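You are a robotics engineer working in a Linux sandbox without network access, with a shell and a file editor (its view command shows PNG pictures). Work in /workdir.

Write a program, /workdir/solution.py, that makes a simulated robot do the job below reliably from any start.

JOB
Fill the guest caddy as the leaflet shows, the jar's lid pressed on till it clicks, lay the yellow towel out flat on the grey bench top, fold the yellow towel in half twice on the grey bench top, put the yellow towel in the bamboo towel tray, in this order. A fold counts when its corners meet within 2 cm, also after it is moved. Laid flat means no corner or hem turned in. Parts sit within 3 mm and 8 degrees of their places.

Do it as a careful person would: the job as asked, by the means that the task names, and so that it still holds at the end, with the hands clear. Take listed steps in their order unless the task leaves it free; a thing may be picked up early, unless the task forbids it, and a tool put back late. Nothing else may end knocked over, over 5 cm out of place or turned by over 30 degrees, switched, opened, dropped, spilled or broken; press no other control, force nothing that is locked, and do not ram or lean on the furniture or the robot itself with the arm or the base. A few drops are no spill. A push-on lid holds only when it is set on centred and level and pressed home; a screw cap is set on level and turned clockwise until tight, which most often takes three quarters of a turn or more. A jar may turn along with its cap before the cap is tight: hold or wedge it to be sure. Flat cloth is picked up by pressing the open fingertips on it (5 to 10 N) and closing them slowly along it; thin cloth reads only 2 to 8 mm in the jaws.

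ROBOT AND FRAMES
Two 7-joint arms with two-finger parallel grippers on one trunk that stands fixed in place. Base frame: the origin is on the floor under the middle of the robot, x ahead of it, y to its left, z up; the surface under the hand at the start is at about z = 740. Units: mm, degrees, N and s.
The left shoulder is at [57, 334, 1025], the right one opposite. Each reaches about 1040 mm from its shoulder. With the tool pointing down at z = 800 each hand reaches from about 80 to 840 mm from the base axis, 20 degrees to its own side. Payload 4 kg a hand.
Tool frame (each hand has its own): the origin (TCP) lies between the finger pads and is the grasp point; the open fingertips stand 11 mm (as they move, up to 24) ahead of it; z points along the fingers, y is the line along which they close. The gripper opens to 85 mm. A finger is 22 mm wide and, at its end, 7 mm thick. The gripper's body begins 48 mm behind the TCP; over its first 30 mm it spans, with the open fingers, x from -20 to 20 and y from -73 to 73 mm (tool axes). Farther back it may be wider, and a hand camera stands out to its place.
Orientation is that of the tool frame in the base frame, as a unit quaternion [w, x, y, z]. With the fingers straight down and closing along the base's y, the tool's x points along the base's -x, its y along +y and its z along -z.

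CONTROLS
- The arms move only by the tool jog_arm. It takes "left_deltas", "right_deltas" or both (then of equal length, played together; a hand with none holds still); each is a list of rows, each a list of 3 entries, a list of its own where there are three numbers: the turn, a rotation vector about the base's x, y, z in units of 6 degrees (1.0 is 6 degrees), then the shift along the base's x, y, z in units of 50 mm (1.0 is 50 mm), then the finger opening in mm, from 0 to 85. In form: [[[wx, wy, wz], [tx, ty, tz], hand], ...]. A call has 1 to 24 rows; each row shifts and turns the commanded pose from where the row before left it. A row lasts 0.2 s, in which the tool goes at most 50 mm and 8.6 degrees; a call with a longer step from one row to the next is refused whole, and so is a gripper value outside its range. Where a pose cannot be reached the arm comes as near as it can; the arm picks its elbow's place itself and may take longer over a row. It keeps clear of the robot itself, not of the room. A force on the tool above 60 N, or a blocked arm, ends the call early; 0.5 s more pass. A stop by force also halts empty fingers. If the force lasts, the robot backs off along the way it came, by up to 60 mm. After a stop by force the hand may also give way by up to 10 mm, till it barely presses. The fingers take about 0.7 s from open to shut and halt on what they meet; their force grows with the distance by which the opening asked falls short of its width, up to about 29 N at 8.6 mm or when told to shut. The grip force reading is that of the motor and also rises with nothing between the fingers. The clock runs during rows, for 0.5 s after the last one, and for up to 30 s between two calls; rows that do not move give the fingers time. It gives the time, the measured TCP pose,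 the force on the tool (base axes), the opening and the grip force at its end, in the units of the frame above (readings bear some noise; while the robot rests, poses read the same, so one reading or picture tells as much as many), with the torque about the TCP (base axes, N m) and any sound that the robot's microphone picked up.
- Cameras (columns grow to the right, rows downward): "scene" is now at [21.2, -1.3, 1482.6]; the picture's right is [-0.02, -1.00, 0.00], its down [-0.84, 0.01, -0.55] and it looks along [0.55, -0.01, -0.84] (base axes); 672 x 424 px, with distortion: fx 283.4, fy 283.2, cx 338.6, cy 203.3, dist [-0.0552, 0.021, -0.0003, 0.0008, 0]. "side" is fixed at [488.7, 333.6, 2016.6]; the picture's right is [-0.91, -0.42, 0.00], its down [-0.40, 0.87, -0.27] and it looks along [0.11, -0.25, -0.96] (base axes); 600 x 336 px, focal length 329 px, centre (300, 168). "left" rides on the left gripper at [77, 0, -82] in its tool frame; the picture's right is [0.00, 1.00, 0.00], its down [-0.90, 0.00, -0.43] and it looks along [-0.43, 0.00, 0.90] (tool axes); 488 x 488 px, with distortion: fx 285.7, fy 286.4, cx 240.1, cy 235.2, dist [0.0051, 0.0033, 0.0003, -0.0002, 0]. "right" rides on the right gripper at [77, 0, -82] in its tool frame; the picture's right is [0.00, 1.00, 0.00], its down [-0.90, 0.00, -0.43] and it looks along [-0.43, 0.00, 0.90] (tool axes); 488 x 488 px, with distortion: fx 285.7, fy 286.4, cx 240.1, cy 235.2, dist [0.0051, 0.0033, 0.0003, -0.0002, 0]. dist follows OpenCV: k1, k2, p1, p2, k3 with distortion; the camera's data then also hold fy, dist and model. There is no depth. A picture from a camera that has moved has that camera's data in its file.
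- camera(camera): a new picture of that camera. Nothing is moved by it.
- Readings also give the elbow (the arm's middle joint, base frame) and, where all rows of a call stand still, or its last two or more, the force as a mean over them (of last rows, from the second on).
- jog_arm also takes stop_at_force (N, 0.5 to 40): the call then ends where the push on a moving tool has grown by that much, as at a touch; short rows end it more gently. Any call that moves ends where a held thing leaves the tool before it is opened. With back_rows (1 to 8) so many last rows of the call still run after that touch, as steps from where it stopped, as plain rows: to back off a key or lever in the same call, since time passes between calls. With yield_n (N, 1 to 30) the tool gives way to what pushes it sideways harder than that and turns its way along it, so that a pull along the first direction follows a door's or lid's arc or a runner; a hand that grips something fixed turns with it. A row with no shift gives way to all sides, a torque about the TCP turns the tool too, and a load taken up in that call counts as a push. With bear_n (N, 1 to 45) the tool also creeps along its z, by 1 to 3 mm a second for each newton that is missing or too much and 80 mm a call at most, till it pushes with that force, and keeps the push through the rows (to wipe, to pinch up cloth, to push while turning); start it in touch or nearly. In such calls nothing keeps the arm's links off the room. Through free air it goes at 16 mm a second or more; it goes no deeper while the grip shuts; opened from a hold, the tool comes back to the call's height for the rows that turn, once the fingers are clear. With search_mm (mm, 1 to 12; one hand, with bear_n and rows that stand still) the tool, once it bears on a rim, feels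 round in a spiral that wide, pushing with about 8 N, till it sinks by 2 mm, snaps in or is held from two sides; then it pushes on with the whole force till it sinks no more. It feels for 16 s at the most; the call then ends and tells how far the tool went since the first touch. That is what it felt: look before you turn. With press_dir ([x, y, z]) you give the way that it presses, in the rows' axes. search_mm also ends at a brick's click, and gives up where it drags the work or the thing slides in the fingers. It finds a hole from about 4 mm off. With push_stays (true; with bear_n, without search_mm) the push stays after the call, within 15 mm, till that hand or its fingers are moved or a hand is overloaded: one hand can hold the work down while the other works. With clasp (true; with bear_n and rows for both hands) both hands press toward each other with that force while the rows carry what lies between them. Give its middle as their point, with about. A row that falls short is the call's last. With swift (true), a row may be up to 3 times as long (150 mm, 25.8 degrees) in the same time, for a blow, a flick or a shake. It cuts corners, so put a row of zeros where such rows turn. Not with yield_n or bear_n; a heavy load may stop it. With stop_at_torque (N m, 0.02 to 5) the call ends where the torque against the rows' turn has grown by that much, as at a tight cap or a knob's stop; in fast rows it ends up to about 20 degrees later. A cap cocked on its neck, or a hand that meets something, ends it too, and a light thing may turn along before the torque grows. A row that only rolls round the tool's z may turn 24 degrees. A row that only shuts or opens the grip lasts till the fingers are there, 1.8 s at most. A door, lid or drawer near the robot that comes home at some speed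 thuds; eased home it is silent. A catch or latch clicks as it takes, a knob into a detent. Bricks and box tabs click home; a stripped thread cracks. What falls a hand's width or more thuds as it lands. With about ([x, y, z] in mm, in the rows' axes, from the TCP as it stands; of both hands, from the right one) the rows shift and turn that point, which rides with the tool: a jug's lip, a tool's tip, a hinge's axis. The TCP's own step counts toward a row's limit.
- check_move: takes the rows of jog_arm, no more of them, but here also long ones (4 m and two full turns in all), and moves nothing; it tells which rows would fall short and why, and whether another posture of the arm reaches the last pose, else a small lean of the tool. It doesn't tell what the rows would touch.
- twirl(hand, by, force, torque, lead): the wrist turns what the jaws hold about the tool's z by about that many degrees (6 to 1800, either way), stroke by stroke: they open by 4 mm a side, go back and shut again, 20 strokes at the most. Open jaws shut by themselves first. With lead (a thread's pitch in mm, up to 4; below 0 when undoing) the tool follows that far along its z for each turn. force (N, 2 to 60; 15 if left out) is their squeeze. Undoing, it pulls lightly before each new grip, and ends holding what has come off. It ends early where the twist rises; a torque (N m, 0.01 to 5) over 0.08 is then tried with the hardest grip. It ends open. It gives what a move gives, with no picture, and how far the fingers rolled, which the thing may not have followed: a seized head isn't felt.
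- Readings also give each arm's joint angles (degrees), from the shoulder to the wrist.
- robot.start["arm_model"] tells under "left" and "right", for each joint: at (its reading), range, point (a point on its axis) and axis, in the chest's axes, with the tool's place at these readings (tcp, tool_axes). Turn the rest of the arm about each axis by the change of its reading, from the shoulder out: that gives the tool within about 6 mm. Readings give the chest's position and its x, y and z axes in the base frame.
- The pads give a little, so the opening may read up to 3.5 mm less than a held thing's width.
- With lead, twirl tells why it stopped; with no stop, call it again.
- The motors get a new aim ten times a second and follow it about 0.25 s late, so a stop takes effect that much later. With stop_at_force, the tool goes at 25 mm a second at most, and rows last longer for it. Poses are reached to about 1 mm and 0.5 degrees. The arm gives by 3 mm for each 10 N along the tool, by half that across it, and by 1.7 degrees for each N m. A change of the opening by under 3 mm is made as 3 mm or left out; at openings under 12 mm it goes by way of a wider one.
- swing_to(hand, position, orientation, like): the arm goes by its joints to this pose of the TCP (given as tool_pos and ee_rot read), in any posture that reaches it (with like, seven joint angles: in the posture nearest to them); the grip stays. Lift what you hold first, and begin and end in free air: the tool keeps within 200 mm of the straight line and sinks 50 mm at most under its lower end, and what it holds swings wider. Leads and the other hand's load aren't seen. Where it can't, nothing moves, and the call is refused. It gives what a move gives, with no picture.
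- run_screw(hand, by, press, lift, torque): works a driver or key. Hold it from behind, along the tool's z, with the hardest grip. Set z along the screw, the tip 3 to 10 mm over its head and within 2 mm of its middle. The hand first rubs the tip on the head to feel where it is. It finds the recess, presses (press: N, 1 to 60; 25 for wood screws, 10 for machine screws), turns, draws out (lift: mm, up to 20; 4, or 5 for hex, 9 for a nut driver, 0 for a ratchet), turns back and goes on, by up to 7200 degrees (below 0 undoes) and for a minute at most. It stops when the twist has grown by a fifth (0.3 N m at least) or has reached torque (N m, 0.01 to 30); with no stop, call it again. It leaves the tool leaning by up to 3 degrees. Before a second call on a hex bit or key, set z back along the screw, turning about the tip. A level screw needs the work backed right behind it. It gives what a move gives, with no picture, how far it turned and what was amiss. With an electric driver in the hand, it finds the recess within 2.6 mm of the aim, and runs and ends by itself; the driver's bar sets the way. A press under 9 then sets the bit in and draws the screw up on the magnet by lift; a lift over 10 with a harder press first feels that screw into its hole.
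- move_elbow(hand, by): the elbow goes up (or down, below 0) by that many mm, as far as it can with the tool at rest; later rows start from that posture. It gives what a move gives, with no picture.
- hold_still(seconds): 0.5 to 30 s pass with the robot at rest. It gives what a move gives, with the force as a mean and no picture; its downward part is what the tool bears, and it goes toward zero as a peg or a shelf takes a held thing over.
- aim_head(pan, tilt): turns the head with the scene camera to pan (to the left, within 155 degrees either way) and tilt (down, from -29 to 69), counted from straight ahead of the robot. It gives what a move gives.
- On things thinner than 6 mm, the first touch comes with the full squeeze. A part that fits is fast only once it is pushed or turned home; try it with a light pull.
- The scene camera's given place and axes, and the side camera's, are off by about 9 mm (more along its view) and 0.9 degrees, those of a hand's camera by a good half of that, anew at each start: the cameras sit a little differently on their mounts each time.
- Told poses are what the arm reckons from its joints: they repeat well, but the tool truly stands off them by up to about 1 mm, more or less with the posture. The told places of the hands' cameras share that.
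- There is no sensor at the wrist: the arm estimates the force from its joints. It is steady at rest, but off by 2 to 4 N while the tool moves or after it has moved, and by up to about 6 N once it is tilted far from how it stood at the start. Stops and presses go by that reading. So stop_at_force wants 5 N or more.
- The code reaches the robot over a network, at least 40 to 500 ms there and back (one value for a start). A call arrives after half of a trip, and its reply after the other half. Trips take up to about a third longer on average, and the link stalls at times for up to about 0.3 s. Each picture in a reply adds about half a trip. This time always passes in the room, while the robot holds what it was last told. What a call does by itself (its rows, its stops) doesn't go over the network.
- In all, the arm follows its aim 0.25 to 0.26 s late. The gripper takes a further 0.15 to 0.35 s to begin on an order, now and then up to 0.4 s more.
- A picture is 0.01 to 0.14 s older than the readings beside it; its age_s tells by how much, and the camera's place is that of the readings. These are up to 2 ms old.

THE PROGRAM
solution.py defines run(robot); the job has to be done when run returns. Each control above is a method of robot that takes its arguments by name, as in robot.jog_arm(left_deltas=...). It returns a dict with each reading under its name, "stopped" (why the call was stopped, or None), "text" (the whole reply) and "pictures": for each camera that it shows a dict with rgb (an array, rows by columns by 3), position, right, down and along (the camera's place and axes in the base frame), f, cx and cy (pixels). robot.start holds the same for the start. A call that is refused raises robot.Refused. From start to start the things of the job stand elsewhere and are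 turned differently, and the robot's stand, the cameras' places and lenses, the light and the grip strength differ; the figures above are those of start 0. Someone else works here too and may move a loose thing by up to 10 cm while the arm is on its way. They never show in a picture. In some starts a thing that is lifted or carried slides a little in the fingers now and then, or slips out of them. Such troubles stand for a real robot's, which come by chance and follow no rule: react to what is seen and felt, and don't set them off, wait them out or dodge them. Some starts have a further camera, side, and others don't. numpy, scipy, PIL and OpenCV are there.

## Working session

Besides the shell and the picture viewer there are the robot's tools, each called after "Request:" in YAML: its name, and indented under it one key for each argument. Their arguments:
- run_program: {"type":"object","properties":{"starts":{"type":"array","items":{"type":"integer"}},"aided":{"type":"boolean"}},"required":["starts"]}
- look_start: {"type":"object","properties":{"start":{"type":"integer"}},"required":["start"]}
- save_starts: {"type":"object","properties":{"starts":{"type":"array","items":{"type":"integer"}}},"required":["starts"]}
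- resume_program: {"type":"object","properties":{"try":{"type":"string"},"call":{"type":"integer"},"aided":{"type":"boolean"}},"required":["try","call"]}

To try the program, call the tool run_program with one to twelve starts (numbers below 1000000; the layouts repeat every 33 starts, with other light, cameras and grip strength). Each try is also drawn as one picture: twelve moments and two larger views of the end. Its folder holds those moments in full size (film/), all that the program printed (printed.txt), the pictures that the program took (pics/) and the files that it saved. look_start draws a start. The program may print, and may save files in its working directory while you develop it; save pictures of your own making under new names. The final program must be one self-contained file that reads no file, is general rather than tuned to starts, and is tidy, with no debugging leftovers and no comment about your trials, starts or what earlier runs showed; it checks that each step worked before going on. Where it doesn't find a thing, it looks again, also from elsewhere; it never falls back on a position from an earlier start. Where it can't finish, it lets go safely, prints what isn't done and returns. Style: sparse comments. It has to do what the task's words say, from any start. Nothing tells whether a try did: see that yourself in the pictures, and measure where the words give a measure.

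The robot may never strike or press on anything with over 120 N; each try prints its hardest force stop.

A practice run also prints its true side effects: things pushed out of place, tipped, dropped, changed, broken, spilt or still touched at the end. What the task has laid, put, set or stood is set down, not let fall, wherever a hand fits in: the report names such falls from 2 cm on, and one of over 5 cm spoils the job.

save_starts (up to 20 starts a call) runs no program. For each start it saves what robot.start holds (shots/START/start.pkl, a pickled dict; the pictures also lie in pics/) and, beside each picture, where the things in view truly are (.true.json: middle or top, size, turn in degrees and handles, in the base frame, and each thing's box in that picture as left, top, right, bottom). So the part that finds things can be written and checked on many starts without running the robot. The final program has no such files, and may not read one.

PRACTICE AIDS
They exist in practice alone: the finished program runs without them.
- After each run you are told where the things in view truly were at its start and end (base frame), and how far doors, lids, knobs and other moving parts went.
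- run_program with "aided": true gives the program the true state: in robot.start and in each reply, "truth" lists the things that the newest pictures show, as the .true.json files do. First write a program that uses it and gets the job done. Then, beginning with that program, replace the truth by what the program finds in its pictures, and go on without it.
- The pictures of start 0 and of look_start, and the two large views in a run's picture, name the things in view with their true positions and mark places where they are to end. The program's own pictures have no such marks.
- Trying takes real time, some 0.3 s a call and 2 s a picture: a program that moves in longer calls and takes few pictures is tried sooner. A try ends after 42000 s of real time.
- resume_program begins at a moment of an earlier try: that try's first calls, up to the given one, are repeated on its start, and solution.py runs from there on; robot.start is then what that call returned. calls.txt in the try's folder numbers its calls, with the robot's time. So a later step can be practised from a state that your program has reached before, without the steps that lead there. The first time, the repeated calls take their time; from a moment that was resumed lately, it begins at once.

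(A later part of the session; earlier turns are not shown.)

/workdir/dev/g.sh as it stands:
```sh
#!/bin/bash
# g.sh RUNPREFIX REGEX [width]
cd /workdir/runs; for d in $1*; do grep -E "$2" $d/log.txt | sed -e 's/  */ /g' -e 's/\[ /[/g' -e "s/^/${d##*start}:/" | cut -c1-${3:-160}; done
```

```bash
cd /workdir; ls runs | tr '\n' ' '; echo; cat dev/x16.py dev/x17.py dev/x18.py; dev/g.sh 032 "quad |Trouble|SCORE flat|peaks|tip " 210 | cut -c1-210 | head -90
```

```text
003_start0 004_start0 005_start0 006_start0 007_start0 007_start1 007_start2 008_start0 008_start1 008_start10 008_start11 008_start2 008_start3 008_start4 008_start5 008_start6 008_start7 008_start8 008_start9 009_start11 010_start11 011_start11 012_start11 013_start11 014_start11 015_start11 016_start11 017_start33 017_start34 017_start35 017_start36 017_start37 017_start38 017_start39 017_start40 017_start41 017_start42 017_start49 017_start63 018_start11 019_start11 020_start11 021_start11 022_start11 023_start11 024_start11 025_start11 026_start11 027_start11 028_start11 029_start11 030_start11 031_start11 032_start12 032_start13 032_start14 032_start16 032_start17 032_start2 032_start20 032_start24 032_start25 032_start30 032_start31 032_start32 033_start11 034_start11 035_start11 036_start11 037_start11 038_start11 039_start11 040_start11 041_start11 042_start11 043_start11 044_start11 045_start11 046_start11 
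@guarded
def run(robot):
    rig,w,L,R=setup(robot)
    fold1(w,np.array([[685,-21],[687,-315],[289,-322],[288,-27.]])); rig.picture('right'); score('fold1')
    d=corners() if not MOCK else np.array([[320,-25],[320,-320]])[[0,1,1,0]]
    if max(norm(d[0]-d[3]),norm(d[1]-d[2]))>12: return
    L.park()
    fold2(w,(d[0]+d[3])/2,(d[1]+d[2])/2,198)
@guarded
def run(robot):
    rig,w,L,R=setup(robot)
    slide(w,R,vec(385,-255),vec(350,-462),0,thick=16)
    q=w.survey(R,vec(370,-450),-30,230,12).quad() if not MOCK else Quad(np.array([[470,-373],[265,-373],[265,-527],[470,-527.]]),0,0); score('slid'); print(q.points.tolist())
    edge=(q.points[0]+q.points[3])/2; yy=-450
    P=Pinch(edge-25*x,180,12,66,11)
    path=lambda hold:[Spot(p,h,180) for p,h in ((edge-50*x,48),(vec(460,yy),100),(vec(533,yy),115),(vec(588,yy),112),(vec(633,yy),78),(vec(672,yy),48),(vec(690,yy),30))]
    w.pinch(path,{R:P})
    w.carry(path,slice(3),step=15); rig.picture('right')
    w.carry(path,slice(3,4),step=12); rig.picture('right')
    w.carry(path,slice(4,5),step=12); rig.picture('right')
    w.carry(path,slice(5,7),step=12); rig.picture('right')
    w.release(R); rig.picture('right')
    w.glance(R,vec(610,-450),-40,240); score('tray')
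@guarded
def run(robot):
    rig,w,L,R=setup(robot)
    L.park()
    fold2b(w,vec(333,-25),vec(330,-321),198)
12: > quad [[792.0056515722777, -114.60372776131501], [658.0203634466966, -80.16968448871734], [657.3558204249475, -321.1880525300809], [671.7599496656059, -321.90517204956353]] [True, True, False, False] 37.54
12: > tip Corner(p=array([403.3, -275. ]), inward=-139.23594474785534, angle=88.37940847591213, sides=[array([-83.8, 9.6]), array([-5.3, -50. ])]) 239.61914173225117
12: > Trouble the towel was not held by a corner
12: > quad [[401.7224456767127, -302.30961271276453], [308.97597245822203, -265.670027657467], [295.9728127156613, -531.371459230646], [367.95925179847865, -524.6165366592955]] [False, False, False, False] 42.4
12: > tip Corner(p=array([376.1, -263.3]), inward=-100.55168640456834, angle=88.85874994599408, sides=[array([-61.8, -45.3]), array([9.4, -16.5])]) 245.69755617700568
12: > Trouble the towel was not held by a corner
12: > quad [[386.84705005715085, -257.75135790095555], [379.1116629620886, -255.4491425880496], [244.72724130978443, -494.936641187222], [331.918753767174, -537.0630994297644]] [False, False, False, True] 33.69
12: tip = max(self.survey(self.left, tail, 70, 330, whole=False).corners, key=lambda c: norm(c.p - held), default=None)
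13: > quad [[734.9232751463788, -55.76088073733979], [580.0601111978833, 12.951586045592853], [523.3131905031231, -233.75479874271423], [565.8901182293047, -233.2594948147794]] [True, True, True, False] 27.0748
13: > tip Corner(p=array([319.4, -103.3]), inward=-117.18203573314815, angle=90.68307704655257, sides=[array([-48.1, -16. ]), array([20.9, -57.1])]) 346.87214495378817
13: > Trouble the towel was not held by a corner
13: > quad [[326.16193378046705, -95.95483914116846], [273.13601167183265, -115.2029009071006], [304.82740692897806, -481.19498282632213], [385.78306979026775, -457.76947036251653]] [True, False, False, True] 5
13: > tip Corner(p=array([386.3, -36.2]), inward=-86.65033400607544, angle=87.9393024839334, sides=[array([-81.7, -93.8]), array([44. , -43.4])]) 420.5481885130016
13: > peaks [Corner(p=array([499.7, -110.7]), inward=-178.52779461272357, angle=92.85852578368038, sides=[array([-142.1, 125.2]), array([-144.7, -144. ])])] [266.2 41.1]
13: > quad [[653.8499635893064, -14.986953443421145], [303.2322166392333, 4.284740329159067], [283.36417237511444, -289.5280888017025], [649.9090811219909, -318.1939861643429]] [True, True, True, True] 9.877723
13: > quad [[664.3321672485976, -11.10039325360147], [272.2061100242951, -17.464792339819017], [296.7519148085152, -299.90392105854147], [661.485477109721, -309.07920194210703]] [True, True, False, True] 11.973
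13: > quad [[647.0195877825581, -10.14495807062616], [285.38494862502364, -13.324670411557747], [285.3940615856784, -307.1539339137065], [678.0362392308779, -298.13746100419706]] [True, True, True, True] 13.048
13: > quad [[642.4500620498882, -5.282122718282167], [244.50786740921387, -10.036613521455727], [249.58107886992892, -305.90716995919075], [645.5062384652769, -300.9021053958621]] [True, True, True, True] 2.448
13:SCORE flat open 1.0 top 746.0 spread 498 [[244, -12, 743], [250, -311, 745], [648, -303, 743], [642, -7, 743]]
14: > quad [[829.2015494195924, -118.05554200534661], [691.9963146765078, -14.435070688719339], [582.4641990870501, -244.5870182349152], [629.3564719806067, -257.40389187665204]] [True, True, True, False] 32.55
14: > tip Corner(p=array([416.2, -39.1]), inward=-131.81456241641473, angle=109.67355515127383, sides=[array([-34.7, 3.1]), array([24.8, -126.9])]) 425.2279814069285
14: > peaks [Corner(p=array([485.8, -91.9]), inward=-165.27433281124158, angle=92.40974178189214, sides=[array([-167.9, 100.8]), array([-50.4, -95.8])])] [260.9 50.3]
14: > quad [[669.6706576427556, -23.51744344195025], [396.35213279808704, 21.56746632700938], [288.34199625206946, -256.4932742693166], [665.0920881372049, -299.2567985613779]] [True, False, True, True] 40.9714
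14: > tip Corner(p=array([382.4, -1.8]), inward=-89.83061380159374, angle=94.57571054496475, sides=[array([-91.9, -83.6]), array([36.1, -34.6])]) 453.92459161365025
14: > peaks [] [264. 48.5]
14: > Trouble no third corner showed
14: > quad [[472.41373873663326, -84.06601236040721], [250.05884222712254, 63.016711318228346], [289.60391894487105, -378.7698356944462], [466.7326094677339, -220.52411061355485]] [False, False, False, True] 89
14: > tip Corner(p=array([206.2, -91.4]), inward=-78.10378287343971, angle=87.14690330115353, sides=[array([-32.9, -55.2]), array([87.7, -67.8])]) 368.23951976500354
14: > Trouble the towel was not held by a corner
14: > quad [[346.26499915400024, -176.57770471097857], [205.51887398891787, -90.55749731458067], [246.2575203397217, -455.755822145581], [330.3687004708387, -483.62976083862566]] [False, True, False, False] 46.
14: > tip Corner(p=array([371.8, -12.8]), inward=-121.1087564568584, angle=87.99416188324409, sides=[array([-87.8, -22.2]), array([15.7, -57.4])]) 439.35855498685663
14: > peaks [Corner(p=array([478.6, -49.4]), inward=-157.2037096681846, angle=93.30984757205113, sides=[array([-156.5, 68.5]), array([-44.5, -121.2])])] [266.8 46.4]
14: > quad [[702.7419632626843, -32.08835258512493], [321.4979829203969, -8.100526701894271], [307.831732590914, -299.5980345033007], [684.7969134500906, -287.9015738908267]] [True, True, True, True] 33.7151581
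14: > quad [[649.6144868680955, -9.776161440114016], [303.69639527715833, -5.226877637783254], [282.117974193182, -308.6417362681967], [647.411517003508, -307.75913426057707]] [True, True, True, True] 7.9142712
14: > quad [[686.2413772727652, -7.876204118889506], [291.0628196812533, -1.010441564299331], [286.54697699340574, -296.9928112819679], [684.3400102645704, -297.9084180550267]] [True, True, True, True] 4.341597
14:SCORE flat open 1.0 top 748.0 spread 494 [[285, -298, 743], [285, 0, 743], [681, -3, 745], [680, -290, 746]]
14: raise Trouble(f"the {self.name} hand has no safe way to {goal.p.round()}")
14:<run_path>.Trouble: the right hand has no safe way to [607. -519. 990.]
16: > quad [[810.3889352599499, -188.46655347307117], [677.5034099475338, -98.06101955798397], [574.359586233427, -326.9130226174449], [616.0514292016352, -340.6195960040739]] [False, True, True, False] 34.6737
16: > tip Corner(p=array([422.1, -139.1]), inward=-101.52168190067603, angle=89.09015273158653, sides=[array([-49.1, -33.6]), array([68., -110.])]) 415.816899407475
16: > peaks [Corner(p=array([563.6, -183.1]), inward=-169.16174788881636, angle=91.30160024200522, sides=[array([-170.1, 111.7]), array([-200.4, -282. ])])] [316.1 -58.6]
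16: > quad [[721.9926992421007, -111.24978359492475], [463.99356484460054, -89.35651163389943], [342.73683596038006, -360.733148469917], [738.9761181784289, -400.2575420553427]] [True, False, True, True] 37.743
16: > quad [[729.3115307234716, -112.26519374513903], [407.4045124549547, -59.11863926814641], [343.59579476592523, -349.3548084183247], [708.1600730655493, -410.0393159503809]] [True, True, True, False] 17.498
16: > quad [[700.3506751544251, -104.50142955946662], [354.6639750729391, -112.3214081658358], [326.5603596514815, -404.06241808350035], [702.3418629090842, -410.8435165291344]] [True, True, True, True] 10.3490
16: > tip Corner(p=array([424.5, -104.5]), inward=-86.31671019445231, angle=92.41959157833834, sides=[array([-105.9, -124.5]), array([40.7, -36.2])]) 451.14226736026126
16: > peaks [] [316.2 -59.1]
16: > Trouble no third corner showed
16: > quad [[537.4895333189392, -177.6660879438161], [298.05430364231785, -46.90676248766209], [308.3577879990979, -498.7862230117715], [339.0834481021671, -512.7046466938725]] [False, False, False, True] 43.47
16: > tip Corner(p=array([278.6, -188.9]), inward=-40.82987576316245, angle=90.45428751793683, sides=[array([14.2, -144.1]), array([89.1, 3.3])]) 368.48483500755566
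16: > Trouble the towel was not held by a corner
16: > quad [[369.80044740779937, -180.64917673216553], [277.0323846292205, -184.3334416564399], [342.3388191881745, -581.8525748552169], [401.1458134175342, -561.7759749008553]] [True, True, False, True] 78.083
16: > tip Corner(p=array([408.5, -139.9]), inward=-66.05004911578862, angle=102.12849000452633, sides=[array([-54.4, -99.4]), array([37.6, -11.2])]) 414.0808132745015
16: > peaks [] [313.4 -56.2]
16: > Trouble no third corner showed
16: > quad [[494.3791659210732, -119.0401692189059], [339.11042453474204, -10.166815570380612], [255.17263002997208, -420.5121161243473], [364.41404020804106, -486.3704820925083]] [True, True, False, True] 49.6
16: > tip Corner(p=array([423.7, -126.4]), inward=-57.904085705405684, angle=90.67053671629772, sides=[array([-8.9, -34. ]), array([28.8, -6.8])]) 426.97733415839156
16: > peaks [Corner(p=array([501. , -271.3]), inward=179.71620596422204, angle=97.83155825553388, sides=[array([-15.3, 19. ]), array([-191.8, -214.9])]), Corner(p=array([530. , -179.2]), inward=-168.64169471910
16: > quad [[723.5570343993677, -120.25159136630447], [394.4106794947021, -75.02764842131924], [339.61702661334044, -366.07114414283734], [706.912902556743, -414.22265220584586]] [True, False, True, True] 14.98
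16: > tip Corner(p=array([370.4, -128.3]), inward=-53.776490364160246, angle=93.23997297695236, sides=[array([-11. , -48.8]), array([39. , -5.6])]) 424.85001511600365
16: > peaks [Corner(p=array([523. , -169.6]), inward=-167.17088756901134, angle=92.50215333211624, sides=[array([-133.4, 82.8]), array([-68.6, -103. ])])] [314.7 -57.1]
16: > quad [[742.3878620415958, -122.3438769847586], [414.4877245895738, -48.38773030857395], [346.24170087219284, -337.92413443357685], [738.46572830206, -403.92309825808513]] [False, True, True, True] 11.2959
16: > quad [[716.9088855481114, -103.44451031915756], [355.46099849053735, -111.50681387223563], [358.6410010258753, -412.6635303766048], [721.8629771167415, -405.0756125489084]] [True, True, True, True] 7.4334
16: > quad [[655.43532247757, -96.65603717203781], [291.1086812629602, -112.03693263265458], [299.3615799375689, -409.2638904092106], [667.0105909751352, -397.4320961716903]] [True, True, False, True] 13.217477
16: > quad [[730.351359813292, -110.97870029366317], [374.0945316985795, -116.22463042986399], [339.655418277637, -405.0473690445927], [734.3152363022125, -406.0708478916998]] [True, True, True, True] 16.220114
16: > tip Corner(p=array([423.4, -101.1]), inward=-89.87610158270508, angle=90.30218983085264, sides=[array([-102.5, -109.6]), array([79.1, -75.2])]) 453.3240153034113
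16: > peaks [] [315.8 -58.1]
16: > Trouble no third corner showed
16: raise Trouble("the towel could not be laid flat")
16:<run_path>.Trouble: the towel could not be laid flat
17: > quad [[712.3625581950544, -174.9709783503234], [573.3493587250285, -112.17673107618289], [509.2133993553142, -356.58970297592543], [552.008594400229, -361.848776988779]] [True, True, True, False] 30.74474
17: > tip Corner(p=array([329.1, -90.1]), inward=-102.8433570606401, angle=92.23422724677216, sides=[array([-60.9, -33.8]), array([100.9, -153.5])]) 458.6372476669682
17: > peaks [Corner(p=array([470., -196.]), inward=-165.13252453751426, angle=92.45803557951704, sides=[array([-152.7, 94.9]), array([-75.4, -141.5])])] [265.6 -66.8]
17: > quad [[629.0295256688946, -102.30542197642818], [312.09156363403116, -145.22695523668992], [287.2443204160285, -441.1425586019206], [673.4403388133225, -380.58124706998655]] [True, False, True, True] 30.2
17: > quad [[642.2828881745895, -126.44670107426214], [295.24879140668935, -122.89677373471483], [283.734289763801, -420.4567164297383], [633.5911965664048, -425.55562012871144]] [True, True, True, True] 6.1230
17: > quad [[651.5157855814812, -107.16219253638211], [266.56668019302913, -121.04882788066536], [276.4664833233287, -403.9134920468739], [663.6263542938468, -399.38757527102734]] [True, True, True, True] 5.196
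17: > quad [[635.0649099041736, -107.4135290208719], [244.26307499421233, -119.64930498142564], [248.51252020189608, -416.3620959964924], [647.1170684346073, -400.29638445505833]] [True, True, True, True] 5.295
17:SCORE flat open 1.0 top 749.0 spread 496 [[650, -98, 743], [664, -396, 743], [268, -415, 749], [253, -120, 743]]
17: raise Trouble(f"the {self.name} hand has no safe way to {goal.p.round()}")
17:<run_path>.Trouble: the right hand has no safe way to [633. -627. 990.]
2: > quad [[835.5776403068011, -56.72146690855313], [672.238242154204, -27.90219740823912], [664.9418586909726, -276.647658342372], [787.0477428614462, -217.32973277130665]] [False, False, True, False] 28.79384
2: > tip Corner(p=array([349.3, -28.2]), inward=-93.26745565033256, angle=86.50967020822216, sides=[array([-58.9, -54.5]), array([46.1, -53.4])]) 423.5778505369008
2: > peaks [Corner(p=array([511.9, -99.7]), inward=-174.87414058274092, angle=90.3420160917756, sides=[array([-167.4, 125.3]), array([-78. , -104.3])])] [267.1 45.3]
2: > quad [[681.1294645551699, -11.282488496632787], [291.86034183089885, -16.053699784369858], [293.2283920401972, -309.99875882658466], [685.2365922999309, -302.3909200135416]] [True, True, True, True] 4.8855
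2:SCORE flat open 1.0 top 753.0 spread 493 [[677, -15, 743], [673, -300, 745], [283, -312, 743], [286, -14, 743]]
2: raise Trouble(f"the {self.name} hand has no safe way to {goal.p.round()}")
2:<run_path>.Trouble: the right hand has no safe way to [628. -533. 990.]
20: > quad [[696.1884724202412, -51.000739442077], [537.2349440755854, -16.88542105150012], [547.8461390836778, -277.7646040910578], [582.8194921856575, -264.87341527664046]] [True, True, True, False] 32.150625
20: > tip Corner(p=array([502.7, -47.4]), inward=-103.04736192517042, angle=79.36013123148156, sides=[array([-43.1, -34.9]), array([10.2, -23.9])]) 440.47739045335254
20: > peaks [Corner(p=array([491.8, -88.5]), inward=-162.86592543328916, angle=91.90811591347473, sides=[array([-167.1, 90. ]), array([-60.9, -126.2])])] [269. 25.8]
20: > quad [[659.0703786602619, -28.65443462711063], [327.1913086742842, -22.850948185670404], [283.10376179590634, -312.8630542926192], [674.7105060190437, -300.9366610821376]] [True, True, True, True] 21.2560
```

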